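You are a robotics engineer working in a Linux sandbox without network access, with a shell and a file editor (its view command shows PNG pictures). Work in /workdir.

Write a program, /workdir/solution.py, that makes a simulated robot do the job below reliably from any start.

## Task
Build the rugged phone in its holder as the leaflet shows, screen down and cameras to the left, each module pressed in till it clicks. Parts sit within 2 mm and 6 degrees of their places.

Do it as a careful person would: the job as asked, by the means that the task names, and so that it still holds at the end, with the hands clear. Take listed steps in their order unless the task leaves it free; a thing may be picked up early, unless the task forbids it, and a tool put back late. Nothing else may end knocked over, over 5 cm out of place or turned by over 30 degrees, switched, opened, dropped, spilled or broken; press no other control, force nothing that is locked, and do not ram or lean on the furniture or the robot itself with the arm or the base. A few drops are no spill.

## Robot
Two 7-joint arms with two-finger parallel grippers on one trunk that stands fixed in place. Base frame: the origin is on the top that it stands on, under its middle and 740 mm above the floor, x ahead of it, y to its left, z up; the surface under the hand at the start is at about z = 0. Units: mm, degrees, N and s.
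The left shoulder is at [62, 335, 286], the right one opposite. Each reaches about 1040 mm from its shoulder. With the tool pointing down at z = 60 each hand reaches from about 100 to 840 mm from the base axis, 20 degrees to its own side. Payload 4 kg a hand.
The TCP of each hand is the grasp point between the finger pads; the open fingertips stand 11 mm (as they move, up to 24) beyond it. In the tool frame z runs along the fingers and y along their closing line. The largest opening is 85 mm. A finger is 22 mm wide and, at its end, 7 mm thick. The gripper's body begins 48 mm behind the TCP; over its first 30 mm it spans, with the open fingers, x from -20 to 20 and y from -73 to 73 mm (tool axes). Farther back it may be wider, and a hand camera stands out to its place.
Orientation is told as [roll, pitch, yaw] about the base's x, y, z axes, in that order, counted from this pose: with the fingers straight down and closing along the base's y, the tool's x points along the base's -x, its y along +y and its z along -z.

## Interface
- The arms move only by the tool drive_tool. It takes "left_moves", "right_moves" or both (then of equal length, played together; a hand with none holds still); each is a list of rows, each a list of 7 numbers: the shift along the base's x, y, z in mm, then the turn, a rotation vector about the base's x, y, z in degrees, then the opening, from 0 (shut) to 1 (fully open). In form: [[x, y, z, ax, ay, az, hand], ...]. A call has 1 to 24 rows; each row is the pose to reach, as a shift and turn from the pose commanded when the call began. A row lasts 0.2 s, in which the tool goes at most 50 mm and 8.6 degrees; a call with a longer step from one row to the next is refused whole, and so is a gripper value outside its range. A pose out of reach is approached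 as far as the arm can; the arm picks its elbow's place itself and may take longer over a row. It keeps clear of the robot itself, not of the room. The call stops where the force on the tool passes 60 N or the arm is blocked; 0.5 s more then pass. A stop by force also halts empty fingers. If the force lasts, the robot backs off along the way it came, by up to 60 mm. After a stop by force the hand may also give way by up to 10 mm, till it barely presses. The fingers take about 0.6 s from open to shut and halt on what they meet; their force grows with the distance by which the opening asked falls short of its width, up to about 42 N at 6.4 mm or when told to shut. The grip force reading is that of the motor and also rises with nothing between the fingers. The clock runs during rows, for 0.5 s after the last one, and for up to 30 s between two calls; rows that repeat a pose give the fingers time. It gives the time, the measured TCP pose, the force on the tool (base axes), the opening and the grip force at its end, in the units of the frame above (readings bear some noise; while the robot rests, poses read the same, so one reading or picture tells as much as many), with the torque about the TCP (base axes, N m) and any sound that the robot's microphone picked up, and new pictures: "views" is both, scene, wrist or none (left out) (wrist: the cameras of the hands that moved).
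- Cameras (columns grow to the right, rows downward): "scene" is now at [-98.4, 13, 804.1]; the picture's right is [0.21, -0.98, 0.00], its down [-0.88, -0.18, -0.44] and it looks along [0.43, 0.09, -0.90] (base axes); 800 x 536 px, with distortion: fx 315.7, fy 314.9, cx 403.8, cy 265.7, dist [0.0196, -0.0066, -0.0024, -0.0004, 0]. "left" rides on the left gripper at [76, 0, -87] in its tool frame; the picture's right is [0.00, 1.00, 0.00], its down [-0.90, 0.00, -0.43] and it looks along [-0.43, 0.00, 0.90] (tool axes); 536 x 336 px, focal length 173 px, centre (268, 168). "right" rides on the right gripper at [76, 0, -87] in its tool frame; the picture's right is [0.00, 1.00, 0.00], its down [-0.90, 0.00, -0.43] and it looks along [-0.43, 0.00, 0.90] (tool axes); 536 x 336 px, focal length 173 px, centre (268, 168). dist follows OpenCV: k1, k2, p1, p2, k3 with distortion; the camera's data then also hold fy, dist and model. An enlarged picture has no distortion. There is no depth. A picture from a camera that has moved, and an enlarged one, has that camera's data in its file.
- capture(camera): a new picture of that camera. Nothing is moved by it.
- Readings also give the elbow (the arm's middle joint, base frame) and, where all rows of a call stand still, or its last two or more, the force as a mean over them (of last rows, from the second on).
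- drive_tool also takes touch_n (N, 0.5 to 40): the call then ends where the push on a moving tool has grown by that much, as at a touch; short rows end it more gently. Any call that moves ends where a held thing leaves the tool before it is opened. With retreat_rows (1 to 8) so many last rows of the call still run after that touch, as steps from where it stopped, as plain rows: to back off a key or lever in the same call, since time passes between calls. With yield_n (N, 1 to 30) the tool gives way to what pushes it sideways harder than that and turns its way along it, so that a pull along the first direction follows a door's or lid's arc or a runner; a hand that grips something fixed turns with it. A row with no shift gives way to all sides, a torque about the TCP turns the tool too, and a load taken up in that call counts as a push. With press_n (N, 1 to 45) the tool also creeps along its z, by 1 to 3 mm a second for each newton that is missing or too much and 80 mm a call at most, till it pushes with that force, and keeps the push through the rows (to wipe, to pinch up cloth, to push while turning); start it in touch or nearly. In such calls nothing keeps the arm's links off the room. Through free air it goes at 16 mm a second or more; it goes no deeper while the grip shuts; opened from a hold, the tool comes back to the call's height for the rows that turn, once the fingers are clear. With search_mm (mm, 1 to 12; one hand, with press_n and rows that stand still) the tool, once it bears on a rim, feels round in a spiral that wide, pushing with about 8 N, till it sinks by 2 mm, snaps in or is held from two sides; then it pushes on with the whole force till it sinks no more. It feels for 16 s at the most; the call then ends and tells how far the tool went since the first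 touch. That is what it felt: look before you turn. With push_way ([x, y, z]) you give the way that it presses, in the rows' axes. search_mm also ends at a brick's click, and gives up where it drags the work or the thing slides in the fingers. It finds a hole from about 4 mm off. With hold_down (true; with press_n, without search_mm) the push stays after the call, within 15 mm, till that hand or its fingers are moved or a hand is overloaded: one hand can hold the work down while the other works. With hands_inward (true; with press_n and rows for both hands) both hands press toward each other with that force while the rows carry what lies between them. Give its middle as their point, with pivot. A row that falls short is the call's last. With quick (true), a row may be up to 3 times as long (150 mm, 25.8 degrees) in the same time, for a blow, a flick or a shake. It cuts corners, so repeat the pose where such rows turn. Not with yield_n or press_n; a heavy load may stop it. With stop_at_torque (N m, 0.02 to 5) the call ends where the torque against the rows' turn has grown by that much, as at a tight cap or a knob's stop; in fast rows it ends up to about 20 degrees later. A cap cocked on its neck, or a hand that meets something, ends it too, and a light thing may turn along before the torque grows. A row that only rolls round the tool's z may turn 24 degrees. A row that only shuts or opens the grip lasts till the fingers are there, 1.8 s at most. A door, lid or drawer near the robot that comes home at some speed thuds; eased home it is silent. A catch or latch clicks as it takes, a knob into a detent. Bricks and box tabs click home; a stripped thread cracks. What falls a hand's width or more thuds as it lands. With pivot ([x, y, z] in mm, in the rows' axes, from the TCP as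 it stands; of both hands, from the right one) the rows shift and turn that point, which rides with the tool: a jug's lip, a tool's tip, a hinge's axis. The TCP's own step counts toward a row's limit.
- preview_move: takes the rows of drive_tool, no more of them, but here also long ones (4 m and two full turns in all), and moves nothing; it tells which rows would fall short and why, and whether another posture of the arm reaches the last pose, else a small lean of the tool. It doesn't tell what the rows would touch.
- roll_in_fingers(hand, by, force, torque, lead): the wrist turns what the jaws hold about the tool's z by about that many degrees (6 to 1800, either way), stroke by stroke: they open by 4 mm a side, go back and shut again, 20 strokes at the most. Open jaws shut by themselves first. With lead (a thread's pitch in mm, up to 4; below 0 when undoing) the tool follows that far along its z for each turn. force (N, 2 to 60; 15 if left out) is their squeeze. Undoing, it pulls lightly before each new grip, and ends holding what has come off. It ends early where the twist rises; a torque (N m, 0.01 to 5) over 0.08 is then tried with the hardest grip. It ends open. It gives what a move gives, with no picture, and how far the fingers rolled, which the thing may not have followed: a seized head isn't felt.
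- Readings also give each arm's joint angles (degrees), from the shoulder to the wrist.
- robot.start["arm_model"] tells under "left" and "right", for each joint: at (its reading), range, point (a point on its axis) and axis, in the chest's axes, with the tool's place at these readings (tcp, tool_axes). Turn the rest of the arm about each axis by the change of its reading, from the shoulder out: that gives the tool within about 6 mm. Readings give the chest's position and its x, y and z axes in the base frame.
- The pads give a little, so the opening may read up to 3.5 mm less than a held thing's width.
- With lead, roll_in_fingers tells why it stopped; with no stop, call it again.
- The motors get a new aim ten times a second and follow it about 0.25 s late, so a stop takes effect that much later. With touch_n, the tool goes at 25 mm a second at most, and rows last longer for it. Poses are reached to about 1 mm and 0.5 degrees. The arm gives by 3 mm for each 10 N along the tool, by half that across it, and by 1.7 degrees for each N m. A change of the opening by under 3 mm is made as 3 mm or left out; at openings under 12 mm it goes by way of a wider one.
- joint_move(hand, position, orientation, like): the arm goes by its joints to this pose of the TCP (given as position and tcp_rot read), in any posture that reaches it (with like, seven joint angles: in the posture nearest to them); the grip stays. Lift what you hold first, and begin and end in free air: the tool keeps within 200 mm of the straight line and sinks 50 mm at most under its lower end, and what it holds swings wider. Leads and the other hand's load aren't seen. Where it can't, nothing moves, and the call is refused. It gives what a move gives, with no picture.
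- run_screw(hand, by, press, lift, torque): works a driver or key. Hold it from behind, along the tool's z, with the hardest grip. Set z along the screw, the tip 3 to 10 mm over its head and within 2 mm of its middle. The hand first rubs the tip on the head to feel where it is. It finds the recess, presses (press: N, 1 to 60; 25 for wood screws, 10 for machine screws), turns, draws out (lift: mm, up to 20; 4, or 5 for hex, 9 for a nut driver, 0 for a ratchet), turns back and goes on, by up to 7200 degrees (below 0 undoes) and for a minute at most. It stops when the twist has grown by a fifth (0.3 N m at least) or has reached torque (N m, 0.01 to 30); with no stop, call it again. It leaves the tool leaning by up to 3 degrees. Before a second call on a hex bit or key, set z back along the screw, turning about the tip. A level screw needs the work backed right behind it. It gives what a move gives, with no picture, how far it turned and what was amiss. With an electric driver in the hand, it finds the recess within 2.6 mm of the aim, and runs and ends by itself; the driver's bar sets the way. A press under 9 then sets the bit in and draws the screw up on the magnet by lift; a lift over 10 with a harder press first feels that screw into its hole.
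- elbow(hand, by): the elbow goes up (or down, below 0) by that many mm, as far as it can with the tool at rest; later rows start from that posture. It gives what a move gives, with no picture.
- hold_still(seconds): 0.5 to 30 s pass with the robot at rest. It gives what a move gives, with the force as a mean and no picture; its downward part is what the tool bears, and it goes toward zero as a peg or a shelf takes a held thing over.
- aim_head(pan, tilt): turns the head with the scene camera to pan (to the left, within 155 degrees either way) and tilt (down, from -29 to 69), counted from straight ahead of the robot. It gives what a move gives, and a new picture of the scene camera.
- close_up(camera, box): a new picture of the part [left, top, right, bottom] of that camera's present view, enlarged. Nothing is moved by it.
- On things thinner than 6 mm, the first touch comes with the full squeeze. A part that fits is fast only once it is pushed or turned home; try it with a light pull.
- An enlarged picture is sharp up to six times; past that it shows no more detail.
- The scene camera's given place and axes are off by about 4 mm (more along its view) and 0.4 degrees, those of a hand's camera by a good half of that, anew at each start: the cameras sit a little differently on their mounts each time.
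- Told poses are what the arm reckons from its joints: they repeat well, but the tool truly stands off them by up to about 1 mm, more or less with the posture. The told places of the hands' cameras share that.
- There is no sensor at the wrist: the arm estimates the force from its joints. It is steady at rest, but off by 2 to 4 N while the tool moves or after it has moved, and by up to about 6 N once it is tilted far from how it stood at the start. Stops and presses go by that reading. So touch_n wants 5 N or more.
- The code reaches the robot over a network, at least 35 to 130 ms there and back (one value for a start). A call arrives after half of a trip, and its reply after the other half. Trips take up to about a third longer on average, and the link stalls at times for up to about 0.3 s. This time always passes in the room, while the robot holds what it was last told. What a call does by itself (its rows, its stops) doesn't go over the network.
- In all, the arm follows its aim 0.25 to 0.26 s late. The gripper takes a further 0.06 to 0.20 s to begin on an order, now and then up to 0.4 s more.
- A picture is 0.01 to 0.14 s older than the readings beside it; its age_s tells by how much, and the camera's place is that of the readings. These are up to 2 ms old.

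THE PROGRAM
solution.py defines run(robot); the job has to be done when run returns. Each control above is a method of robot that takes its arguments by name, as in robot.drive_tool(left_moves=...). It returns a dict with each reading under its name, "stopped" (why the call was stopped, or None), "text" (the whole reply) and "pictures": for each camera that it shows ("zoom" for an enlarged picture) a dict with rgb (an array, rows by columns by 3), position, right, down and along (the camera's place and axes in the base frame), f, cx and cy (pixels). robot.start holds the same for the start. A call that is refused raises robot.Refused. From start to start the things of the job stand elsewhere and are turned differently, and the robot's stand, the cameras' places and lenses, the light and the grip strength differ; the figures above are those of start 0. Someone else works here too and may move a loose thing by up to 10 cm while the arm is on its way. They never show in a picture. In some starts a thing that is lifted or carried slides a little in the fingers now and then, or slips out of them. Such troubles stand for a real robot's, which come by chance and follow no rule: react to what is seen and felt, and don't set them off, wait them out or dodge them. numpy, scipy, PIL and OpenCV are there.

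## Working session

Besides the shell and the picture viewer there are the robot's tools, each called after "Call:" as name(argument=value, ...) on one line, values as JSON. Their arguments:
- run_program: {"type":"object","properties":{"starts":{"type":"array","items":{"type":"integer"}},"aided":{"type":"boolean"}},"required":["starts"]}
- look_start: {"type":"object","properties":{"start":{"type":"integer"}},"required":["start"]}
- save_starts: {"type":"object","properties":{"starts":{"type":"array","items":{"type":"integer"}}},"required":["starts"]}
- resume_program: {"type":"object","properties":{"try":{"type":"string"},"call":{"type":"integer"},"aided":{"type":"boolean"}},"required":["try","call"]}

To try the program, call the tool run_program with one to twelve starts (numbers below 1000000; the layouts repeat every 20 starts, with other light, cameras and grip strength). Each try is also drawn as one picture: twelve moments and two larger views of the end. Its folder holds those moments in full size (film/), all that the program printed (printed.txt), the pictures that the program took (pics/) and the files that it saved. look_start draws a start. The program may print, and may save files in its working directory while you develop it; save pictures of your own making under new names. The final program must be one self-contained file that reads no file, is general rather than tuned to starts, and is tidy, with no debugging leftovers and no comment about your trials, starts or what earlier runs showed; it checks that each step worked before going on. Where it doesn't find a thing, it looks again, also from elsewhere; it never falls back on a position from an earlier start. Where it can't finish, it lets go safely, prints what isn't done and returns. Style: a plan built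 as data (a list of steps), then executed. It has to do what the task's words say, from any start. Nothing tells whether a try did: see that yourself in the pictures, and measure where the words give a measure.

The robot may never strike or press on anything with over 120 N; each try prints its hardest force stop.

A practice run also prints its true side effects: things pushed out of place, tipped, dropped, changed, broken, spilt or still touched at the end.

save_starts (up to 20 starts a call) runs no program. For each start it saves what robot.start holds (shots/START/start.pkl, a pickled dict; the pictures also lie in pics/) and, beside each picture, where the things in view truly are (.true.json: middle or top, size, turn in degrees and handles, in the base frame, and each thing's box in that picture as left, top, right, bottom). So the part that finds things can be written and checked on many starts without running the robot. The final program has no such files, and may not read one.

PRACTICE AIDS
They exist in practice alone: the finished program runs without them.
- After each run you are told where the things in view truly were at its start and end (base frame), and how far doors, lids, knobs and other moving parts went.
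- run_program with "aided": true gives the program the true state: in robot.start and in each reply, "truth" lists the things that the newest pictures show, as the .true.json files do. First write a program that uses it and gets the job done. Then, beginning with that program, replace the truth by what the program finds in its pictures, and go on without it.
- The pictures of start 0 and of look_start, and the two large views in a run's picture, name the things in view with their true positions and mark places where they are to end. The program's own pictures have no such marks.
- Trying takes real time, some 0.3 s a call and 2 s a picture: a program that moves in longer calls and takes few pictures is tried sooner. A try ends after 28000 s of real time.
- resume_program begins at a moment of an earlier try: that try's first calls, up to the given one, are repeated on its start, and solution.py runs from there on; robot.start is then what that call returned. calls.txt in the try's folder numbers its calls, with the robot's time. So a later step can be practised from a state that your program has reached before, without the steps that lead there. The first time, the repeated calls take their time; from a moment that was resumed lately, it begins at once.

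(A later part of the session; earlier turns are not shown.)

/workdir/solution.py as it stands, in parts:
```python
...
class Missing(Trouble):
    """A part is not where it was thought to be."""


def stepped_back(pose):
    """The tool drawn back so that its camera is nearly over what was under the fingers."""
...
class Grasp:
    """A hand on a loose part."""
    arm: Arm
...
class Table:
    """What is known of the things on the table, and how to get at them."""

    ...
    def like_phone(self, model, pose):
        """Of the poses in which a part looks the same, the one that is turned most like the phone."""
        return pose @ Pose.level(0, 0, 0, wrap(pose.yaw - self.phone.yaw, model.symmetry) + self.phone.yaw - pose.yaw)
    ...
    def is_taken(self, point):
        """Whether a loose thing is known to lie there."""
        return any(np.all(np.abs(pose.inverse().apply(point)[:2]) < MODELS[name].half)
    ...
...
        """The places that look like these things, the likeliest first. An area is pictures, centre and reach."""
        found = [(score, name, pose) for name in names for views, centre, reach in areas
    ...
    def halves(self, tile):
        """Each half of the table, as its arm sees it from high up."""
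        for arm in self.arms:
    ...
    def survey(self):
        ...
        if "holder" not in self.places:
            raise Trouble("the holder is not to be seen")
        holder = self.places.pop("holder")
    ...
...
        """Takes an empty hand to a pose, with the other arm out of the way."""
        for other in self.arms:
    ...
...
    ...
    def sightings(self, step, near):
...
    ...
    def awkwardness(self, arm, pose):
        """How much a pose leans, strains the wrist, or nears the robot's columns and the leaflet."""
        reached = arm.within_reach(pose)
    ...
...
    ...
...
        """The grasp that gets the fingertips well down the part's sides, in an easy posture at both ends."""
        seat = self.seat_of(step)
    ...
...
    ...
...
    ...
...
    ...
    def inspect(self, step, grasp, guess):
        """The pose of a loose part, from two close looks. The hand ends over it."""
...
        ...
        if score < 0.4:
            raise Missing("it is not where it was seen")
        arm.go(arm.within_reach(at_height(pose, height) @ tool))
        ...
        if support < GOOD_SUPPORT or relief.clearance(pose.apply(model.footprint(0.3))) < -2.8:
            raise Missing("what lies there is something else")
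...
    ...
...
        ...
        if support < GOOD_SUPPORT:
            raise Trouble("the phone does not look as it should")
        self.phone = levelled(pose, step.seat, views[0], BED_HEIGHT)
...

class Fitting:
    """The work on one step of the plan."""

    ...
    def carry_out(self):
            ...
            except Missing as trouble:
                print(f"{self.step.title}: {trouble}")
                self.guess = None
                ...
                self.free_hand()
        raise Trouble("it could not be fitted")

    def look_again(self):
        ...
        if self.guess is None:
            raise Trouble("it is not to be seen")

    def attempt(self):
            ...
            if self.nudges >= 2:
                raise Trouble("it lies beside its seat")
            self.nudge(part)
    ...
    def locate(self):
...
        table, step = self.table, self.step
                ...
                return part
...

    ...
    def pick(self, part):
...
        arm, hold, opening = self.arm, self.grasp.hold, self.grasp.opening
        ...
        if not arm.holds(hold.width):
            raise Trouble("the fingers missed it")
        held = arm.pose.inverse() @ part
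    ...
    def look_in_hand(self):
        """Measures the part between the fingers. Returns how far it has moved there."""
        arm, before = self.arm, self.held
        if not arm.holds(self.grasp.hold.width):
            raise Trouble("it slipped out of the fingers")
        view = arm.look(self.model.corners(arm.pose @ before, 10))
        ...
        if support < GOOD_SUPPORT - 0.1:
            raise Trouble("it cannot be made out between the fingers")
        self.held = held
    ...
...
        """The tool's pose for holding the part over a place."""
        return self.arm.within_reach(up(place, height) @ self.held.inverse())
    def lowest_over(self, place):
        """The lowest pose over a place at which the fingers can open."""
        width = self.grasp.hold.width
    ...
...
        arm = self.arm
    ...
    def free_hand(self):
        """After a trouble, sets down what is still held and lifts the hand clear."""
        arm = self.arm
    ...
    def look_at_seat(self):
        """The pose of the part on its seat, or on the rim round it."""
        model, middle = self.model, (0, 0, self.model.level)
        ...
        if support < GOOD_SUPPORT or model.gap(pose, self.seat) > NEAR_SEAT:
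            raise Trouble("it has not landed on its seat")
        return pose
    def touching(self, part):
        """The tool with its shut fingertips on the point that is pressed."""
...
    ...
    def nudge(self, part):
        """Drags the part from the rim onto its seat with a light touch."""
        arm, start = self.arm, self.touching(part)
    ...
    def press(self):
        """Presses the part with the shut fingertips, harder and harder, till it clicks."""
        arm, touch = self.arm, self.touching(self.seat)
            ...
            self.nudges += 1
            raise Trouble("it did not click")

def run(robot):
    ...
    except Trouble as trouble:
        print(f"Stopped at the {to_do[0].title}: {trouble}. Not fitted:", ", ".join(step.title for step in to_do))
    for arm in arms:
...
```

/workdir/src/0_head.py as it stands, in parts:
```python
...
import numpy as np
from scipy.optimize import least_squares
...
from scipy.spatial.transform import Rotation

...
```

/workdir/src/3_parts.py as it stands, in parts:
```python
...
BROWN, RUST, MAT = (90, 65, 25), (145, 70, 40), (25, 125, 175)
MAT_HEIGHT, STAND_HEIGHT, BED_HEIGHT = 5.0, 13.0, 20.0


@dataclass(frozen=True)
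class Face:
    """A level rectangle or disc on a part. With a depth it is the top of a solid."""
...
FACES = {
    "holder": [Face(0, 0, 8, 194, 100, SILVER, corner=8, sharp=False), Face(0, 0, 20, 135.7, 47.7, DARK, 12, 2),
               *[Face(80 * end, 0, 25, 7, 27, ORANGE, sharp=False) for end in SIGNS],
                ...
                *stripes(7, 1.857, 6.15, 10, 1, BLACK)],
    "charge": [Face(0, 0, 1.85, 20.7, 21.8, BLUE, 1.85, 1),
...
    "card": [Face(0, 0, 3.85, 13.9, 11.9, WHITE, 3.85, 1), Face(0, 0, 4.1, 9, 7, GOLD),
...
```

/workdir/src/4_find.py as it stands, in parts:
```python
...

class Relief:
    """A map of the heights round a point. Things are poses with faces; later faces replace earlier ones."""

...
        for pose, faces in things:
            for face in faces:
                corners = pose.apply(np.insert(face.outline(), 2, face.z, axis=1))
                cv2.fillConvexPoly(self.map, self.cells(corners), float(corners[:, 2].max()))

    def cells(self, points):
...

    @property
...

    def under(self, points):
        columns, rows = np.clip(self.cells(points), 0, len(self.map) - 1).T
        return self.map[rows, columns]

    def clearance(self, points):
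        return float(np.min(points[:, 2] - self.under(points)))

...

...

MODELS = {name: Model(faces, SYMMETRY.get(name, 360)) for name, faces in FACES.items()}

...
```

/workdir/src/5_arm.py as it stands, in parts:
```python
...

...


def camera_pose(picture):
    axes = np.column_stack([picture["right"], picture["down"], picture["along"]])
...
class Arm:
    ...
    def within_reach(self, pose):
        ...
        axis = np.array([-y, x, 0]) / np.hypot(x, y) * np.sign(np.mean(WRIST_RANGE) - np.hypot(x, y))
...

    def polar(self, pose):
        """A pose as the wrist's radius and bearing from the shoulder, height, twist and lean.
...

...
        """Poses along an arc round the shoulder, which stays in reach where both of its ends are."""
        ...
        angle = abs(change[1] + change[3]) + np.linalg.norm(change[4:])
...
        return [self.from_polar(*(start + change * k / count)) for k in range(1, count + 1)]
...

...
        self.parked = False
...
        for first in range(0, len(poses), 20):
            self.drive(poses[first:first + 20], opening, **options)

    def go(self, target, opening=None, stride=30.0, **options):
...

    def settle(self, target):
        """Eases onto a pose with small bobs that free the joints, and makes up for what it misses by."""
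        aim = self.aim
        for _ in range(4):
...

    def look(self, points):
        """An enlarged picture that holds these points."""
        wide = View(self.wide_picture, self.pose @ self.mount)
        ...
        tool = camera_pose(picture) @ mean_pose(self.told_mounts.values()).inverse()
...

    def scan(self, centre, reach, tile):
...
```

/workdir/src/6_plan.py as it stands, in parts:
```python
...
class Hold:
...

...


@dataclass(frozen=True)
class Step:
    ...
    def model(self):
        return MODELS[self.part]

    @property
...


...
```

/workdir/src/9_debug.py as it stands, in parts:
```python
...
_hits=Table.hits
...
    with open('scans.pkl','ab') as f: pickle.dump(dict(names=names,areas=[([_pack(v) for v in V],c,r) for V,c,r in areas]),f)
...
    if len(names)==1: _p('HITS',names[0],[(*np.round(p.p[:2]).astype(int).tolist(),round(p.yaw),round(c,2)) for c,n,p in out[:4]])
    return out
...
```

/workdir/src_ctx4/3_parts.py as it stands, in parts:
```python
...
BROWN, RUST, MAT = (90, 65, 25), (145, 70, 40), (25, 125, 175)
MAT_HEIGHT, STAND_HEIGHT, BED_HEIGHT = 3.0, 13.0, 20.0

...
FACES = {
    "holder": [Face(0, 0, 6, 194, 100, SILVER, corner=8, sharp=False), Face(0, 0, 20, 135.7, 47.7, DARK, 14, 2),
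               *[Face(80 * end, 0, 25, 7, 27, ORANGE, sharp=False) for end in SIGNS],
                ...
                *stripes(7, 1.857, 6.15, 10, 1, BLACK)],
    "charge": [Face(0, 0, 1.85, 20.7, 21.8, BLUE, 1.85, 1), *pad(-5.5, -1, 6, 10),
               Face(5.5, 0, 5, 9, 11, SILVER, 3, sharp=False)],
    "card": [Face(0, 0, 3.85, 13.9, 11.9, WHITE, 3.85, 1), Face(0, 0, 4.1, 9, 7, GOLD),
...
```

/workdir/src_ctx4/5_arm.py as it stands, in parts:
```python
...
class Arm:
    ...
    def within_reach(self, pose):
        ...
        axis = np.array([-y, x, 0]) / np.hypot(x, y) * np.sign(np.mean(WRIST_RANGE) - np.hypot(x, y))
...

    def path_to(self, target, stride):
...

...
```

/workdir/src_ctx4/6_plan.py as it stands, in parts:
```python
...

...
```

```bash
cd /workdir && python - <<'E'
import re
def sub(path, old, new, count=1):
    s=open(path).read()
    assert old in s, (path, old[:60])
    open(path,'w').write(s.replace(old,new,count))
H='src/0_head.py'
sub(H,"from scipy.optimize import least_squares\n","from scipy.optimize import least_squares\nfrom scipy.sparse import coo_matrix\nfrom scipy.sparse.csgraph import dijkstra\n")
P='src/3_parts.py'
sub(P,"= 3.0, 13.0, 20.0","= 5.0, 13.0, 20.0")
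sub(P,"Face(0, 0, 6, 194, 100, SILVER, corner=8, sharp=False), Face(0, 0, 20, 135.7, 47.7, DARK, 14, 2)","Face(0, 0, 8, 194, 100, SILVER, corner=8, sharp=False), Face(0, 0, 20, 135.7, 47.7, DARK, 12, 2)")
sub(P,"""    "charge": [Face(0, 0, 1.85, 20.7, 21.8, BLUE, 1.85, 1), *pad(-5.5, -1, 6, 10),
               Face(5.5, 0, 5, 9, 11, SILVER, 3, sharp=False)],""",
"""    "charge": [Face(0, 0, 1.85, 20.7, 21.8, BLUE, 1.85, 1),
               *[Face(5.27 * end, 7, 2, 7.1, 5, DARK, sharp=False) for end in SIGNS],
               *[Face(5.27 * end, 9.78, 2, 8.4, 0.6, WHITE) for end in SIGNS],
               *[Face(u * end, 7.9, 2, 0.65, 3.6, WHITE) for u in (1.4, 9.15) for end in SIGNS],
               *pad(-5.5, -1, 6, 10), Face(5.5, -1, 5.5, 9, 11, SILVER, 3.5, sharp=False)],""")
F='src/4_find.py'
s=open(F).read()
a=s.index("class Relief:"); b=s.index("MODELS = {")
s=s[:a]+'''class Relief:
    """A map of the heights round a point. Things are poses with faces; later faces replace earlier ones."""

    def __init__(self, things, centre, reach, step):
        self.corner, self.step = centre[:2] - reach, step
        self.map = np.zeros((int(2 * reach / step),) * 2, np.float32)
        for pose, faces in things:
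            for face in faces:
                corners = pose.apply(np.insert(face.outline(), 2, face.z, axis=1))
                cv2.fillConvexPoly(self.map, self.cells(corners), float(corners[:, 2].max()))

    def cells(self, points):
        return np.round((points[:, :2] - self.corner) / self.step).astype(np.int32)

    @property
    def points(self):
        """The middle of each cell, at its height."""
        rows, columns = np.indices(self.map.shape) * self.step
        return np.dstack([columns + self.corner[0], rows + self.corner[1], self.map])

    def under(self, points):
        columns, rows = np.clip(self.cells(points), 0, len(self.map) - 1).T
        return self.map[rows, columns]

    def clearance(self, points):
        return float(np.min(points[:, 2] - self.under(points)))

    def within(self, radius, operation):
        """For each cell, the greatest height within a radius (dilate), or the range of the heights (gradient)."""
        size = 2 * int(round(radius / self.step)) + 1
        return cv2.morphologyEx(self.map, operation, cv2.getStructuringElement(cv2.MORPH_ELLIPSE, (size, size)))

    def cheapest_way(self, costs, start, end):
        """The points from start to end that cross the cells at the least cost."""
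        index = np.arange(costs.size).reshape(costs.shape)
        inner = index[1:-1, 1:-1].ravel()
        moves = [(0, 1), (1, 0), (1, 1), (1, -1)]
        sources = np.tile(inner, len(moves))
        targets = np.concatenate([inner + rows * len(index) + columns for rows, columns in moves])
        weights = np.repeat(np.linalg.norm(moves, axis=1), len(inner)) * (costs.flat[sources] + costs.flat[targets])
        first, last = index[tuple(self.cells(np.array([start, end])).T[::-1])]
        graph = coo_matrix((weights, (sources, targets)), shape=(costs.size,) * 2)
        following = dijkstra(graph, directed=False, indices=last, return_predecessors=True)[1]
        way = [first]
        while way[-1] != last:
            way.append(following[way[-1]])
        return np.vstack([start, self.points.reshape(-1, 3)[way[1:-1]], end])[:, :2]


def spaced_evenly(line, count):
    """So many points at equal distances along a line of points, up to its end."""
    gone = np.r_[0, np.cumsum(np.linalg.norm(np.diff(line, axis=0), axis=1))]
    return np.column_stack([np.interp(np.linspace(0, gone[-1], count + 1)[1:], gone, axis) for axis in line.T])


'''+s[b:]
open(F,'w').write(s)

A='src/5_arm.py'
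s=open(A).read()
a=s.index("        tips = Pose(pose.apply((0, 0, tip_reach(10))))"); b=s.index("    def polar(")
s=s[:a]+'''        tips, leans = pose.apply((0, 0, tip_reach(10))), np.outer(np.arange(0, 30, 0.5), axis)
        wrists = tips - self.shoulder + turn(leans) @ (self.wrist(pose) + self.shoulder - tips)
        return pose.turned_about(tips, leans[beyond_reach(wrists).argmin()])

'''+s[b:]
s=s.replace('''def camera_pose(picture):''','''def beyond_reach(wrists):
    """How much too near or too far these places of a wrist are, counted from its shoulder."""
    distances = np.linalg.norm(wrists, axis=-1)
    return np.abs(distances - np.clip(distances, *WRIST_RANGE))


def camera_pose(picture):''')
s=s.replace("def path_to(self, target, stride):","def path_to(self, target, stride, least=1):")
s=s.replace("count = int(max(length / stride, angle / 7.5)) + 1","count = max(int(max(length / stride, angle / 7.5)) + 1, least)")
s=s.replace('''    def go(self, target, opening=None, stride=30.0, **options):
        self.parked = False
        poses = self.path_to(target, stride) + [target]
        for first in range(0, len(poses), 20):
            self.drive(poses[first:first + 20], opening, **options)
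''','''    def follow(self, poses, opening=None, **options):
        self.parked = False
        poses = [*poses, poses[-1]]
        for first in range(0, len(poses), 20):
            self.drive(poses[first:first + 20], opening, **options)

    def go(self, target, opening=None, stride=30.0, **options):
        self.follow(self.path_to(target, stride), opening, **options)
''')
s=s.replace('''    def look(self, points, load=()):
        """An enlarged picture that holds these points. The load is boxes in the tool frame that hide."""''','''    def look(self, points):
        """An enlarged picture that holds these points."""''')
s=s.replace('''        return View(picture, tool @ self.mount, tool,
                    [(tool @ pose, half) for pose, half in [*self.finger_blinds(), *load]])''','''        return View(picture, tool @ self.mount, tool, [(tool @ pose, half) for pose, half in self.finger_blinds()])''')
open(A,'w').write(s)

L='src/6_plan.py'
s=open(L).read()
a=s.index("    def tool(self, point"); b=s.index("@dataclass(frozen=True)\nclass Step")
s=s[:a]+'''    def tool(self, flip, pitch=0):
        """The tool in the frame of the part. Pitched, with the camera up, it grips with its pads' lower corners."""
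        slope = np.tan(np.radians(abs(pitch)))
        to_corner = min(PAD_HALF_WIDTH, 0.4 * self.bite / (slope + 1e-9))
        middle = tool_pose((*self.at, self.top - self.bite + 0.5 * to_corner * slope),
                           flip + (90 if self.closing == "u" else 0), (0, pitch))
        return middle @ Pose((np.sign(pitch) * (PAD_HALF_WIDTH - to_corner), 0, -tip_reach(self.width)))


'''+s[b:]
s=s.replace('''        return MODELS[self.part]
''','''        return MODELS[self.part]

    @property
    def touch(self):
        """The shut fingertips on the point that is pressed."""
        return Hold(self.holds[0].closing, 0, self.press[2], self.press[:2], bite=0)
''')
open(L,'w').write(s)
E
cat > src/7_job.py <<'E'
# ---------------------------------------------------------------- the table

TABLE_CENTRE, TABLE_REACH = np.array([300.0, 90.0]), np.array([300.0, 600.0])
WIDE_TILE, FINE_TILE, NEAR_TILE = (600, 800), (150, 250), (125, 125)
HOVER, STEP_BACK = 18.0, 45.0
PITCHES = (0, -4, 4, -8, 8, -13, 13, -18, 18, -24, 24, -30, 30)
CARRY_CLEARANCE, CARRY_MARGIN, CARRY_STRIDE, CARRY_CLIMB = 9.0, 8.0, 12.0, 8.0
GOOD_SUPPORT = 0.6


class Missing(Trouble):
    """A part is not where it was thought to be."""


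def stepped_back(pose):
    """The tool drawn back so that its camera is nearly over what was under the fingers."""
    offset = pose.R @ (76, 0, -111) * (1, 1, 0)
    return pose.shifted(-offset * max(0.4, 1 - 31 / np.linalg.norm(offset)))


@dataclass(frozen=True)
class Grasp:
    """A hand on a loose part."""
    arm: Arm
    hold: Hold
    flip: float
    pitch: float
    tool: Pose = None       # in the frame of the part
    opening: float = 0.0    # on the way down

    @property
    def way(self):
        return self.arm, self.hold, self.flip

    @property
    def usual(self):
        return self.hold.tool(self.flip, self.pitch)


class Table:
    """What is known of the things on the table, and how to get at them."""

    def __init__(self, arms):
        self.arms = arms
        self.columns = np.array([arm.shoulder[:2] for arm in arms] + [(0, 0)])
        self.mats, self.stands, self.places = [], {}, {}
        self.phone = None
        self.built = moved(FACES["holder"], (0, 0, -BED_HEIGHT))

    def seat_of(self, step):
        return self.phone @ Pose(step.seat)

    def relief(self, centre, reach=130.0, step=0.25):
        return Relief([*[(pose, [face]) for pose, face in self.mats],
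                       *[(pose, stand_faces(name)) for name, pose in self.stands.items()],
                       (self.phone, self.built),
                       *[(pose, FACES[name]) for name, pose in self.places.items()]], centre, reach, step)

    def like_phone(self, model, pose):
        """Of the poses in which a part looks the same, the one that is turned most like the phone."""
        return pose @ Pose.level(0, 0, 0, wrap(pose.yaw - self.phone.yaw, model.symmetry) + self.phone.yaw - pose.yaw)

    # ---- finding things

    def nearest_arms(self, point):
        return sorted(self.arms, key=lambda arm: np.linalg.norm(arm.shoulder[:2] - point[:2]))

    def is_taken(self, point):
        """Whether a loose thing is known to lie there."""
        return any(np.all(np.abs(pose.inverse().apply(point)[:2]) < MODELS[name].half)
                   for name, pose in self.places.items())

    def hits(self, names, areas, foot=STAND_HEIGHT):
        """The places that look like these things, the likeliest first. An area is pictures, centre and reach."""
        found = [(score, name, pose) for name in names for views, centre, reach in areas
                 for score, pose in candidates(MODELS[name], views,
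                                               np.r_[centre, 0 if name in ("holder", "cover") else foot], reach)]
        return sorted([hit for hit in found if hit[0] > 0.3], key=lambda hit: -hit[0])

    def note(self, names, areas):
        for _, name, pose in self.hits(names, areas):
            if name not in self.places and not self.is_taken(pose.p):
                self.places[name] = pose

    def halves(self, tile):
        """Each half of the table, as its arm sees it from high up."""
        for arm in self.arms:
            arm.park()
        reach = TABLE_REACH * (1, 0.62)
        centres = [TABLE_CENTRE + (0, np.sign(arm.shoulder[1])) * (TABLE_REACH - reach) for arm in self.arms]
        return [(arm.scan(centre, reach, tile), centre, reach) for arm, centre in zip(self.arms, centres)]

    def survey(self):
        halves = self.halves(WIDE_TILE)
        self.note(["holder", "frame", "cover"], halves)
        self.mats = blue_mats([view for views, *_ in halves for view in views], TABLE_CENTRE, TABLE_REACH)
        boxes = [(pose.p[:2], np.abs(pose.R[:2, :2]) @ face.half) for pose, face in self.mats]
        self.note([step.part for step in PLAN if step.part not in ("frame", "cover")],
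                  [(self.nearest_arms(centre)[0].scan(centre, reach, FINE_TILE), centre, reach) for centre, reach in boxes])
        if "holder" not in self.places:
            self.note(["holder"], self.halves(FINE_TILE))
        if "holder" not in self.places:
            raise Trouble("the holder is not to be seen")
        holder = self.places.pop("holder")
        self.phone = Pose.level(*holder.p[:2], BED_HEIGHT, wrap(holder.yaw + 90, 180) - 90)
        self.stands = dict(self.places)

    def bring(self, arm, pose, opening):
        """Takes an empty hand to a pose, with the other arm out of the way."""
        for other in self.arms:
            if other is not arm:
                other.park()
        if np.linalg.norm(arm.aim.p - pose.p) > 1.5 * STEP_BACK or (arm.aim.R.T @ pose.R)[0, 0] < 0.9:
            arm.travel(arm.within_reach(at_height(pose, max(pose.p[2], TRAVEL_HEIGHT))))
        arm.go(arm.within_reach(pose), opening)
        arm.set_opening(opening)

    def look_down_on(self, point, height, reach, choice):
        """Pictures of what is round a point, from the easiest of many vantages or from a later choice."""
        vantages = [(arm, stepped_back(tool_pose((*point[:2], height), yaw)))
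                    for arm in self.arms for yaw in range(0, 360, 30)]
        arm, vantage = sorted(vantages, key=lambda option: self.awkwardness(*option))[choice]
        self.bring(arm, vantage, FULL_OPENING)
        return [(arm.scan(point[:2], np.full(2, reach), NEAR_TILE), point[:2], np.full(2, reach))]

    def sightings(self, step, near):
        """Where a part may be: close to where it last was, further round, anywhere, and so again from elsewhere."""
        for choice in (0, 4):
            for height, reach in ((170, 50.0), (300, 120.0), (None, None)):
                if near is None or height is None:
                    hits = self.hits([step.part], self.halves(FINE_TILE))
                else:
                    ground = np.median(self.relief(near, 20.0, 2.0).map)
                    hits = self.hits([step.part], self.look_down_on(near, height, reach, choice), ground)
                yield from [pose for score, _, pose in hits
                            if not self.is_taken(pose.p) and score > (0.35 if choice else 0.45)][:3]

    # ---- choosing a hand

    def awkwardness(self, arm, pose):
        """How much a pose leans, strains the wrist, or nears the robot's columns and the leaflet."""
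        reached = arm.within_reach(pose)
        lean = np.linalg.norm(turn_vector(reached.R.T @ pose.R))
        radius, _, _, twist = arm.polar(reached)[:4]
        hand = reached.apply([(95, 0, -87), *[(30 * i, 65 * j, -60) for i in SIGNS for j in SIGNS]])
        body = reached.apply([(0, 0, -100), (0, 0, -WRIST_BEHIND_TCP)])
        links = np.linspace(arm.shoulder, arm.shoulder + arm.wrist(reached), 12)
        to_mast = np.linalg.norm(links[:, :2], axis=1).min()
        behind = self.phone.inverse().apply(hand)[:, 1].max()
        return (5 * lean + abs(radius - 430) / 50 + abs(twist - 180) / 60 + max(0, abs(twist - 180) - 135)
                + 3 * max(0, 70 - self.to_columns(hand).min()) + 3 * max(0, 122 - self.to_columns(body).min())
                + 3 * max(0, 100 - to_mast) + max(0, behind - 130))

    def to_columns(self, points):
        return np.linalg.norm(points[..., None, :2] - self.columns, axis=-1).min(-1)

    def vantage(self, arm, tool):
        """Where to look from on the way to a pose: with the camera over the spot, or else from one side."""
        back, aside = stepped_back(tool), [tool.shifted(side * STEP_BACK * tool.R[:, 1]) for side in SIGNS]
        return min([back, *aside], key=lambda pose: self.awkwardness(arm, pose) + 25 * (pose is not back))

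    def best_grasp(self, step, part, failed, favourite=None):
        """The grasp that gets the fingertips well down the part's sides, in an easy posture at both ends."""
        seat = self.seat_of(step)
        round_part, round_seat = self.relief(part.p), self.relief(seat.p)

        def strain(grasp):
            ends = [pose @ grasp.usual for pose in (part, seat)]
            return (sum(self.awkwardness(grasp.arm, end)
                        + min(10, 0.5 * self.awkwardness(grasp.arm, stepped_back(up(end, HOVER)))) for end in ends)
                    + 1.2 * abs(grasp.pitch) + 20 * (grasp.hold is not step.holds[0]) - 10 * (grasp.way == favourite)
                    + sum(10 * (grasp.hold is other.hold) + 20 * (grasp.way == other.way) for other in failed))

        grasps = [Grasp(*choice) for choice in product(self.arms, step.holds, (0, 180), PITCHES)]
        best, least = None, np.inf
        for base, grasp in sorted(zip(map(strain, grasps), grasps), key=lambda option: option[0]):
            hold, usual = grasp.hold, grasp.arm.within_reach(part @ grasp.usual)
            along = np.cross(usual.R[:, 1], -part.R[:, 2])
            for gap in (10, 6, 3.5) if base < least else ():
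                soles = finger_soles(hold.width, hold.width + gap)
                for offset in (0, -3, 3, -6, 6, -9, 9, -12, 12) if abs(grasp.pitch) < 10 else (0, -2, 2):
                    tool = usual.shifted(offset * along)
                    rise = max(0, -round_part.clearance(tool.apply(soles)))
                    tool = part.inverse() @ up(tool, rise)
                    fall = max(1.1, -round_seat.clearance((seat @ tool).apply(soles)))
                    lack = max(0, 3.5 - (hold.bite - rise))
                    cost = base + 25 * lack + 3 * rise + 2 * fall + 0.08 * offset ** 2 + 50 / gap
                    if cost < least:
                        best, least = replace(grasp, tool=tool, opening=hold.width + gap), cost
        return best

    # ---- carrying

    def way_over_flat_ground(self, arm, model, start, end):
        """A way for a held part that keeps clear of edges and other things, so that a slip does little harm."""
        relief = self.relief((start + end) / 2, np.abs(end - start).max() / 2 + 100, 4.0)
        wrists = relief.points - start + arm.wrist(arm.aim)
        behind = self.phone.inverse().apply(relief.points)[..., 1]
        costs = (1 + np.minimum(relief.within(min(model.radius, 30) + 6, cv2.MORPH_GRADIENT), 10)
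                 + 0.15 * (relief.within(28, cv2.MORPH_DILATE) - relief.map) + 0.3 * beyond_reach(wrists)
                 + np.maximum(0, 130 - self.to_columns(relief.points)) + 0.2 * np.maximum(0, behind - 45))
        return relief.cheapest_way(costs, start, end)

    def low_path(self, arm, model, held, place):
        """The tool's poses that lift a held part and take it over a place, never higher than it has to be."""
        start = arm.aim @ held
        way = self.way_over_flat_ground(arm, model, start.p, place.p)
        count = int(np.linalg.norm(np.diff(way, axis=0), axis=1).sum() / CARRY_STRIDE) + 1
        turns = arm.path_to(place @ held.inverse(), np.inf, count)
        poses = [arm.aim] + [arm.within_reach(Pose((*point, place.p[2] + CARRY_CLEARANCE), pose.R @ held.R) @ held.inverse())
                             for pose, point in zip(turns, spaced_evenly(way, len(turns)))]
        relief = self.relief((start.p + place.p) / 2, np.abs(place.p - start.p).max() / 2 + 200, 1.0)
        relief.map = relief.within(CARRY_MARGIN, cv2.MORPH_DILATE)
        load = np.vstack([held.apply(model.footprint()), finger_soles(arm.opening, arm.opening)])
        heights = np.array([pose.p[2] + CARRY_CLEARANCE - relief.clearance(pose.apply(load)) for pose in poses])
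        heights[0] = max(heights[0], arm.aim.p[2] + CARRY_CLEARANCE)
        rows = np.arange(len(poses))
        heights = np.max(heights - CARRY_CLIMB * np.abs(rows - rows[:, None]), axis=1)
        poses = [at_height(pose, height) for pose, height in zip(poses, heights)]
        return arm.path_to(poses[0], CARRY_CLIMB) + poses

    def free_spot(self, arm, model, near):
        """The nearest flat place with room for a part and the fingers."""
        relief = self.relief(near, 260.0, 4.0)
        points = relief.points
        wrists = points + (0, 0, WRIST_BEHIND_TCP + 25) - arm.shoulder
        costs = (np.linalg.norm(points - near, axis=2) + 200 * relief.within(model.radius + 30, cv2.MORPH_GRADIENT)
                 + 5 * np.maximum(0, np.abs(np.linalg.norm(wrists, axis=2) - 470) - 150)
                 + 5 * np.maximum(0, 190 - self.to_columns(points))
                 + 5 * np.maximum(0, self.phone.inverse().apply(points)[..., 1] - 20))
        return points.reshape(-1, 3)[costs.argmin()]

    # ---- close looks

    def inspect(self, step, grasp, guess):
        """The pose of a loose part, from two close looks. The hand ends over it."""
        arm, model, tool = grasp.arm, step.model, grasp.usual
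        guess = Pose.level(*guess.p, guess.yaw)
        stand = self.stands.get(step.part)
        relief = self.relief(guess.p)
        height = max(guess.p[2], relief.under(guess.apply(grid(np.arange(-70, 71, 3), 2))).max() - 10) + HOVER
        self.bring(arm, self.vantage(arm, at_height(guess, height + 8) @ tool), grasp.hold.width + 10)
        views = [arm.look(model.corners(guess, 14))]
        fine = max(0.35, model.size / 70)
        turns = np.linspace(-10, 10, 5) * min(1, 30 / model.radius) if model.symmetry > 1 else np.zeros(1)
        score, pose = search(model, views, guess.p, 14, guess.yaw + turns, fine)[0]
        self.log("first", step, arm, views, pose, score)
        if score < 0.4:
            raise Missing("it is not where it was seen")
        arm.go(arm.within_reach(at_height(pose, height) @ tool))
        views.append(arm.look(model.corners(pose, 14)))
        pose, support = fit_anyhow(model, pose, views, 20)
        self.log("second", step, arm, views, pose, support)
        at_stand = stand is not None and np.linalg.norm((stand.p - pose.p)[:2]) < 6 and pose.tilt < 5
        if at_stand and support > GOOD_SUPPORT and pose.p[2] < stand.p[2] - 4:
            del self.stands[step.part]
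            at_stand, relief = False, self.relief(guess.p)
        if support < GOOD_SUPPORT or relief.clearance(pose.apply(model.footprint(0.3))) < -2.8:
            raise Missing("what lies there is something else")
        if at_stand:
            pose = self.stands[step.part] = levelled(pose, (0, 0, model.level), views[1], stand.p[2])
        elif np.radians(pose.tilt) * model.radius < 0.8:
            heights = relief.under(pose.apply(model.footprint()))
            foot = heights[np.abs(heights - pose.p[2]).argmin()]
            pose = levelled(pose, (0, 0, model.level), views[1], foot if abs(foot - pose.p[2]) < 2 else pose.p[2])
        return pose

    def sight_phone(self, step, grasp):
        """Measures the phone with two looks, in the posture in which the part will be set down."""
        arm, phone = grasp.arm, Model(self.built)
        tool = up(self.seat_of(step), HOVER) @ grasp.usual
        outline = self.phone.apply([(80 * i, 35 * j, z) for i in SIGNS for j in SIGNS for z in (0, 14)])
        self.bring(arm, self.vantage(arm, tool), FULL_OPENING)
        views = [arm.look(outline)]
        arm.go(arm.within_reach(tool))
        views.append(arm.look(outline))
        pose = self.phone
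        if step is PLAN[0]:
            found = search(MODELS["holder"], views[:1], up(pose, -BED_HEIGHT).p, 12, pose.yaw + np.linspace(-4, 4, 9), 1)
            pose = up(found[0][1], BED_HEIGHT)
        pose, _ = fit_level(phone, pose, views[0], 3, (1, 1, 0.6, 0.3, 0.3, 1))
        pose, support = fit_height(phone, pose, views, 2, (1, 1, 1, 0.3, 0.3, 1))
        self.log("phone", step, arm, views, pose, support, model=phone)
        if support < GOOD_SUPPORT:
            raise Trouble("the phone does not look as it should")
        self.phone = levelled(pose, step.seat, views[0], BED_HEIGHT)

    def log(self, *args, **more):
        pass


# ---------------------------------------------------------------- fitting a part

ATTEMPTS = 12
RELEASE_HEIGHT, PROUD = 1.5, 1.0
ON_SEAT, ASKEW, NEAR_SEAT = 1.3, 3.5, 5.0
PRESS_DEPTHS = (3, 6, 9, 12, 15, 18, 21, 24, 27)
PRESS_LIMIT = 47.0


class Slipped(Trouble):
    """A part has left the fingers."""


class Fitting:
    """The work on one step of the plan."""

    def __init__(self, table, step):
        self.table, self.step, self.model = table, step, step.model
        self.guess = table.places.pop(step.part, None)
        self.last_seen = self.guess and self.guess.p
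        self.sightings = None
        self.grasp = self.sighted = self.held = None
        self.failed, self.nudges = [], 0

    @property
    def arm(self):
        return self.grasp.arm

    @property
    def seat(self):
        return self.table.seat_of(self.step)

    def carry_out(self):
        attempts = 0
        while attempts < ATTEMPTS:
            if self.guess is None:
                self.look_again()
            try:
                return self.attempt()
            except Missing as trouble:
                print(f"{self.step.title}: {trouble}")
                self.guess = None
            except Trouble as trouble:
                print(f"{self.step.title}: {trouble}")
                attempts += 1
                self.failed.append(self.grasp)
                self.free_hand()
        raise Trouble("it could not be fitted")

    def look_again(self):
        self.sightings = self.sightings or self.table.sightings(self.step, self.last_seen)
        self.guess = next(self.sightings, None)
        if self.guess is None:
            raise Trouble("it is not to be seen")

    def attempt(self):
        part = self.locate()
        if self.model.gap(part, self.seat) > NEAR_SEAT or part.tilt > 15 or self.nudges >= 2:
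            self.nudges = 0
            self.pick(part)
            self.place()
            part = self.look_at_seat()
        while self.model.gap(part, self.seat) > ON_SEAT or abs(wrap(part.yaw - self.seat.yaw)) > ASKEW:
            if self.nudges >= 2:
                raise Trouble("it lies beside its seat")
            self.nudge(part)
            part = self.look_at_seat()
        self.press()
        self.table.built += moved(self.model.faces, self.step.seat)

    def locate(self):
        """Chooses a grasp, and measures the phone and the part with the hand turned that way."""
        table, step = self.table, self.step
        part = table.like_phone(self.model, self.guess)
        self.grasp = table.best_grasp(step, part, self.failed, self.sighted)
        for _ in range(3):
            if self.grasp.way != self.sighted:
                table.sight_phone(step, self.grasp)
                self.sighted = self.grasp.way
            part = table.inspect(step, self.grasp, part)
            self.guess, self.last_seen, self.sightings = part, part.p, None
            self.grasp = table.best_grasp(step, part, self.failed, self.sighted)
            if self.grasp.way == self.sighted:
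                return part
        raise Trouble("there is no clear way to take it")

    # ---- from where it lies to its seat

    def pick(self, part):
        """Grips the part."""
        arm, hold, opening = self.arm, self.grasp.hold, self.grasp.opening
        tool = part @ self.grasp.tool
        above = tool.shifted(part.R[:, 2] * (self.model.top + 5))
        arm.go(arm.within_reach(at_height(above, max(above.p[2], arm.aim.p[2]))), opening)
        arm.go(arm.within_reach(above))
        arm.go(tool, touch_n=12)
        if self.table.relief(part.p).clearance(tool.apply(finger_soles(hold.width, opening))) < 1.2:
            sag = tip_reach(hold.width) - tip_reach(opening)
            floor = arm.feel_down(up(tool, -sag - 1.5))
            tool = at_height(tool, max(tool.p[2], floor + sag + 0.4))
            arm.drive([tool] * 2)
        arm.settle(tool)
        arm.set_opening(hold.width - 4)
        self.table.log("gripped", self.step, arm, extra=(part.inverse() @ arm.pose, hold.closing, self.grasp.pitch, opening))
        if not arm.holds(hold.width):
            raise Trouble("the fingers missed it")
        held = arm.pose.inverse() @ part
        roll = np.degrees(np.arcsin(held.R[1, 2]))
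        self.held = Pose(held.p, turn((-roll, 0, 0)) @ held.R)

    def carry_over(self, place):
        self.arm.follow(self.table.low_path(self.arm, self.model, self.held, place))

    def look_in_hand(self):
        """Measures the part between the fingers. Returns how far it has moved there."""
        arm, before = self.arm, self.held
        if not arm.holds(self.grasp.hold.width):
            raise Trouble("it slipped out of the fingers")
        view = arm.look(self.model.corners(arm.pose @ before, 10))
        held, support = fit_in_hand(self.model, before, view, self.grasp.usual.inverse().apply((*self.grasp.hold.at, self.grasp.hold.top - self.grasp.hold.bite)))
        self.table.log("in hand", self.step, arm, [view], view.tool @ held, support, before.inverse() @ held)
        if support < GOOD_SUPPORT - 0.1:
            raise Trouble("it cannot be made out between the fingers")
        self.held = held
        return np.linalg.norm(self.model.corners(held) - self.model.corners(before), axis=1).mean()

    def over(self, place, height):
        """The tool's pose for holding the part over a place."""
        return self.arm.within_reach(up(place, height) @ self.held.inverse())

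    def lowest_over(self, place):
        """The lowest pose over a place at which the fingers can open."""
        width = self.grasp.hold.width
        soles = self.over(place, 0).apply(finger_soles(width, width + 5))
        return self.over(place, max(RELEASE_HEIGHT, 0.4 - self.table.relief(place.p).clearance(soles)))

    def place(self):
        """Takes the part over its seat, sees how it sits in the fingers, and lets go just above the seat."""
        arm = self.arm
        self.carry_over(self.seat)
        self.look_in_hand()
        for _ in range(4):
            release = self.lowest_over(self.seat)
            arm.go(at_height(release, max(arm.aim.p[2], release.p[2] + 5)), stride=10)
            arm.go(up(release, 5), stride=8)
            arm.go(release, stride=2.5)
            arm.settle(release)
            self.table.log("down", self.step, arm, extra=(release.inverse() @ arm.pose, release.p[2] - self.over(self.seat, 0).p[2]))
            if self.look_in_hand() < 0.7:
                break
            arm.go(up(arm.aim, 6))
        self.let_go(self.seat)

    def let_go(self, place):
        self.arm.set_opening(self.grasp.hold.width + 5)
        self.held, self.guess, self.last_seen = None, place, place.p
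        self.arm.go(self.arm.within_reach(up(self.arm.aim, HOVER - 2)), stride=8)

    def free_hand(self):
        """After a trouble, sets down what is still held and lifts the hand clear."""
        arm = self.arm
        if self.held is not None and arm.holds(self.grasp.hold.width):
            part = arm.pose @ self.held
            place = Pose.level(*self.table.free_spot(arm, self.model, part.p), part.yaw)
            try:
                self.carry_over(place)
                arm.go(self.lowest_over(place), touch_n=10)
            except Trouble as trouble:
                print(f"{self.step.title}: {trouble}")
            if arm.holds(self.grasp.hold.width):
                return self.let_go(arm.pose @ self.held)
        if self.held is not None:
            self.held, self.guess, self.last_seen = None, None, (arm.pose @ self.held).p
            self.failed.pop()
        if arm.opening_aim > 0:
            arm.set_opening(max(arm.opening, self.grasp.hold.width + 3.5))
        arm.go(arm.within_reach(at_height(arm.aim, max(arm.aim.p[2], 85))), stride=10)

    # ---- on the seat

    def look_at_seat(self):
        """The pose of the part on its seat, or on the rim round it."""
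        model, middle = self.model, (0, 0, self.model.level)
        view = self.arm.look(model.corners(self.seat, 6))
        resting = up(self.seat, PROUD if self.step.clicks else 0)
        pose, support = fit_level(model, resting, view, 4.5, (1, 1, 0.4, 2, 2, 3))
        pose = slid_to_height(pose, middle, view, resting.p[2] + model.level)
        self.table.log("seated", self.step, self.arm, [view], pose, support, self.seat.inverse() @ pose)
        if support < GOOD_SUPPORT or model.gap(pose, self.seat) > NEAR_SEAT:
            raise Trouble("it has not landed on its seat")
        return pose

    def touching(self, part):
        """The tool with its shut fingertips on the point that is pressed."""
        poses = [Pose.level(*part.p, part.yaw) @ self.step.touch.tool(flip) for flip in (0, 180)]
        return self.arm.within_reach(min(poses, key=lambda pose: self.table.awkwardness(self.arm, pose)
                                         - 10 * pose.R[:, 0] @ self.arm.aim.R[:, 0]))

    def nudge(self, part):
        """Drags the part from the rim onto its seat with a light touch."""
        arm, start = self.arm, self.touching(part)
        end = at_height(self.seat, part.p[2]) @ Pose.level(*part.p, part.yaw).inverse() @ start
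        self.nudges += 1
        arm.go(arm.within_reach(up(start, 12)), 0)
        arm.go(up(start, -2.5), stride=4)
        arm.go(up(end, -2.5), stride=0.8)
        arm.go(arm.within_reach(up(end, 12)), stride=5)
        arm.go(arm.within_reach(up(end, HOVER)), 30)

    def press(self):
        """Presses the part with the shut fingertips, harder and harder, till it clicks."""
        arm, touch = self.arm, self.touching(self.seat)
        arm.go(arm.within_reach(up(touch, 12)), 0)
        arm.go(up(touch, 3))
        rest, last = arm.push, not self.step.clicks
        for depth in PRESS_DEPTHS[0 if self.step.clicks else 1:]:
            arm.drive([up(touch, -depth)] * 2)
            self.table.log("press", self.step, arm, extra=(touch.inverse() @ arm.pose, arm.push - rest))
            if last or arm.push - rest > PRESS_LIMIT:
                break
            last = arm.clicked
        arm.go(arm.within_reach(up(touch, 12)), stride=5)
        if self.step.clicks and not arm.clicked:
            self.nudges += 1
            raise Trouble("it did not click")


def run(robot):
    arms, to_do = [Arm(robot, side) for side in ("left", "right")], list(PLAN)
    table = Table(arms)
    try:
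        for arm in arms:
            arm.park()
            arm.calibrate()
        table.survey()
        while to_do:
            for arm in arms:
                arm.clicked = False
            Fitting(table, to_do[0]).carry_out()
            to_do.pop(0)
    except Trouble as trouble:
        print(f"Stopped at the {to_do[0].title}: {trouble}. Not fitted:", ", ".join(step.title for step in to_do))
    for arm in arms:
        arm.park()


E
python - <<'E'
p='/workdir/src/9_debug.py'; s=open(p).read()
s=s.replace("def _hits2(self,names,areas):","def _hits2(self,names,areas,*a):").replace("out=_hits(self,names,areas)","out=_hits(self,names,areas,*a)")
s=s.replace("round(p.yaw)) for n,p in out[:5]])","round(p.yaw),round(c,2)) for c,n,p in out[:4]])")
open(p,'w').write(s)
E
./mk.sh; cat dev/plansim.py
```

```text
import glob,pickle,sys
for _f in sorted(glob.glob('/workdir/src/[0-7]_*.py')): exec(compile(open(_f).read(),_f,'exec'))
import layouts
from det import NAME
TR=layouts.full()
class R: pass
for s in range(20):
    r=R(); r.start=pickle.load(open(f'/workdir/shots/{s}/start.pkl','rb'))
    j=Job(r); t=TR[s]
    f=t['screen frame']; c=t['green back cover']
    yaw=(f[2]+c[2])/2
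    # holder roughly
    v=turn((0,0,yaw))[:2,1]; u=turn((0,0,yaw))[:2,0]
    h=f[:2]+v*125
    j.phone=Pose.level(*h,20,yaw)
    o=[]
    for st in PLAN:
        p=t[NAME[st.part]]; part=j.like_phone(st.model,Pose.level(*p[:2],0 if st.part=='cover' else 13,p[2]))
        arm,flip=j.hands_for(st,part)[0]
        g=arm.within_reach(part@st.grasp(flip)); a=arm.within_reach(stepped_back(up(part,26)@st.grasp(flip)))
        pl=arm.polar(g); aw=j.awkwardness(arm,part@st.grasp(flip)); aw2=j.awkwardness(arm,stepped_back(up(part,26)@st.grasp(flip)))
        sp=j.awkwardness(arm,j.seat_of(st)@st.grasp(flip))
        if max(aw,aw2,sp)>12: o.append(f"{st.part}:{arm.side[0]} r{pl[0]:.0f} tw{pl[3]:.0f} l{pl[4]:.0f},{pl[5]:.0f} [{aw:.0f} {aw2:.0f} {sp:.0f}]")
    print(s,round(yaw),'; '.join(o))
```

```bash
cd /workdir && python - <<'E'
p='src/7_job.py'; s=open(p).read()
s=s.replace("self.grasp.usual.inverse().apply((*self.grasp.hold.at, self.grasp.hold.top - self.grasp.hold.bite)))","self.grasp.pinch)")
s=s.replace('''        return self.hold.tool(self.flip, self.pitch)
''','''        return self.hold.tool(self.flip, self.pitch)

    @property
    def pinch(self):
        """The middle of the grip at the fingertips, in the tool frame."""
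        return self.usual.inverse().apply((*self.hold.at, self.hold.top - self.hold.bite))
''')
open(p,'w').write(s)
E
cd dev; cat > plansim.py <<'E'
import glob,pickle,sys,time
for _f in sorted(glob.glob('/workdir/src/[0-7]_*.py')): exec(compile(open(_f).read(),_f,'exec'))
import layouts
from det import NAME
TR=layouts.full()
class R: pass
for s in range(20):
    r=R(); r.start=pickle.load(open(f'/workdir/shots/{s}/start.pkl','rb'))
    arms=[Arm(r,h) for h in('left','right')]; j=Table(arms); t=TR[s]
    f=t['screen frame']; c=t['green back cover']
    yaw=(f[2]+c[2])/2
    v=turn((0,0,yaw))[:2,1]
    j.phone=Pose.level(*(f[:2]+v*125),20,yaw)
    o=[]; t0=time.time()
    for st in PLAN:
        p=t[NAME[st.part]]; part=j.like_phone(st.model,Pose.level(*p[:2],0 if st.part=='cover' else 13,p[2]))
        j.stands={st.part:part}
        g=j.best_grasp(st,part,[]); arm=g.arm
        aw=j.awkwardness(arm,part@g.usual); aw2=j.awkwardness(arm,j.vantage(arm,up(part,26)@g.usual)); sp=j.awkwardness(arm,j.seat_of(st)@g.usual)
        if max(aw,aw2,sp)>14 or abs(g.pitch)>4 or g.hold is not st.holds[0]: o.append(f"{st.part}:{arm.side[0]}{g.hold.closing}{'*'*(g.hold is not st.holds[0])} p{g.pitch} [{aw:.0f} {aw2:.0f} {sp:.0f}]")
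        j.built+=moved(st.model.faces,st.seat)
    print(s,round(time.time()-t0),'; '.join(o))
E
cat > routes.py <<'E'
import glob,pickle,sys,time
for _f in sorted(glob.glob('/workdir/src/[0-7]_*.py')): exec(compile(open(_f).read(),_f,'exec'))
from vis import mont
class R: pass
ims=[]
for run in sys.argv[1:]:
    S=pickle.load(open(glob.glob(f'/workdir/runs/{run}*/state_frame.pkl')[0],'rb'))
    r=R(); r.start=S['start']; arms=[Arm(r,h) for h in('left','right')]; j=Table(arms)
    j.phone=Pose(*S['phone']); j.places={n:Pose(*x) for n,x in S['places'].items()}; j.stands={n:Pose(*x) for n,x in S['stands'].items()}
    j.mats=[(Pose(*p),Face(0,0,5,*f[3:])) for p,f in S['mats']]
    rel=j.relief(j.phone.p,480,1.0); im=cv2.cvtColor((255-rel.map*7).clip(0,255).astype(np.uint8),cv2.COLOR_GRAY2RGB); t0=time.time()
    for st in PLAN:
        part=j.like_phone(st.model,j.places.pop(st.part)); g=j.best_grasp(st,part,[]); arm=g.arm
        arm.aim=part@g.tool; arm.reading=dict(arm.reading); arm.reading[arm.side+'_opening']=g.hold.width; arm.reading[arm.side+'_joint angles']=arm.upright_posture(arm.aim)
        held=g.tool.inverse(); P=j.low_path(arm,st.model,held,j.seat_of(st))
        Q=np.array([(p@held).p for p in P]); h=Q[:,2]-j.relief(j.phone.p,480,1.0).under(Q)
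        steps=[(np.linalg.norm(a.p-b.p),np.linalg.norm(turn_vector(a.R@b.R.T))) for a,b in zip([arm.aim]+P,P)]
        assert np.max(steps,0)[0]<45 and np.max(steps,0)[1]<8.5,(st.part,np.max(steps,0))
        c=rel.cells(Q)
        for a,b,k in zip(c,c[1:],h): cv2.line(im,tuple(map(int,a)),tuple(map(int,b)),(0,160,0) if k<11 else (255,160,0) if k<19 else (255,0,0),1)
        j.built+=moved(st.model.faces,st.seat)
    print(run,time.time()-t0)
    ims.append(np.ascontiguousarray(im[:,200:640].transpose(1,0,2)[::-1,::-1]))
mont(ims,1,'../pics/a.png')
E
python plansim.py; python routes.py 017_start0 017_start9
```

```text
0 3 cover:rv p0 [26 25 1]
1 3 motor:lu p-8 [4 4 3]; speaker:ru p0 [10 28 3]; charge:lu p-8 [13 12 3]; card:lu p-18 [4 4 2]; large:lu p0 [4 17 4]; link:lv p8 [6 10 4]; cover:lv p0 [66 22 3]
2 3 cover:rv p0 [44 1 1]; grip:rv p0 [5 14 2]; window:lu p0 [20 20 1]
017_start0 3.3665435314178467
017_start9 3.2825913429260254Traceback (most recent call last):
  File "/workdir/dev/plansim.py", line 10, in <module>
    f=t['screen frame']; c=t['green back cover']
                           ~^^^^^^^^^^^^^^^^^^^^
KeyError: 'green back cover'
```

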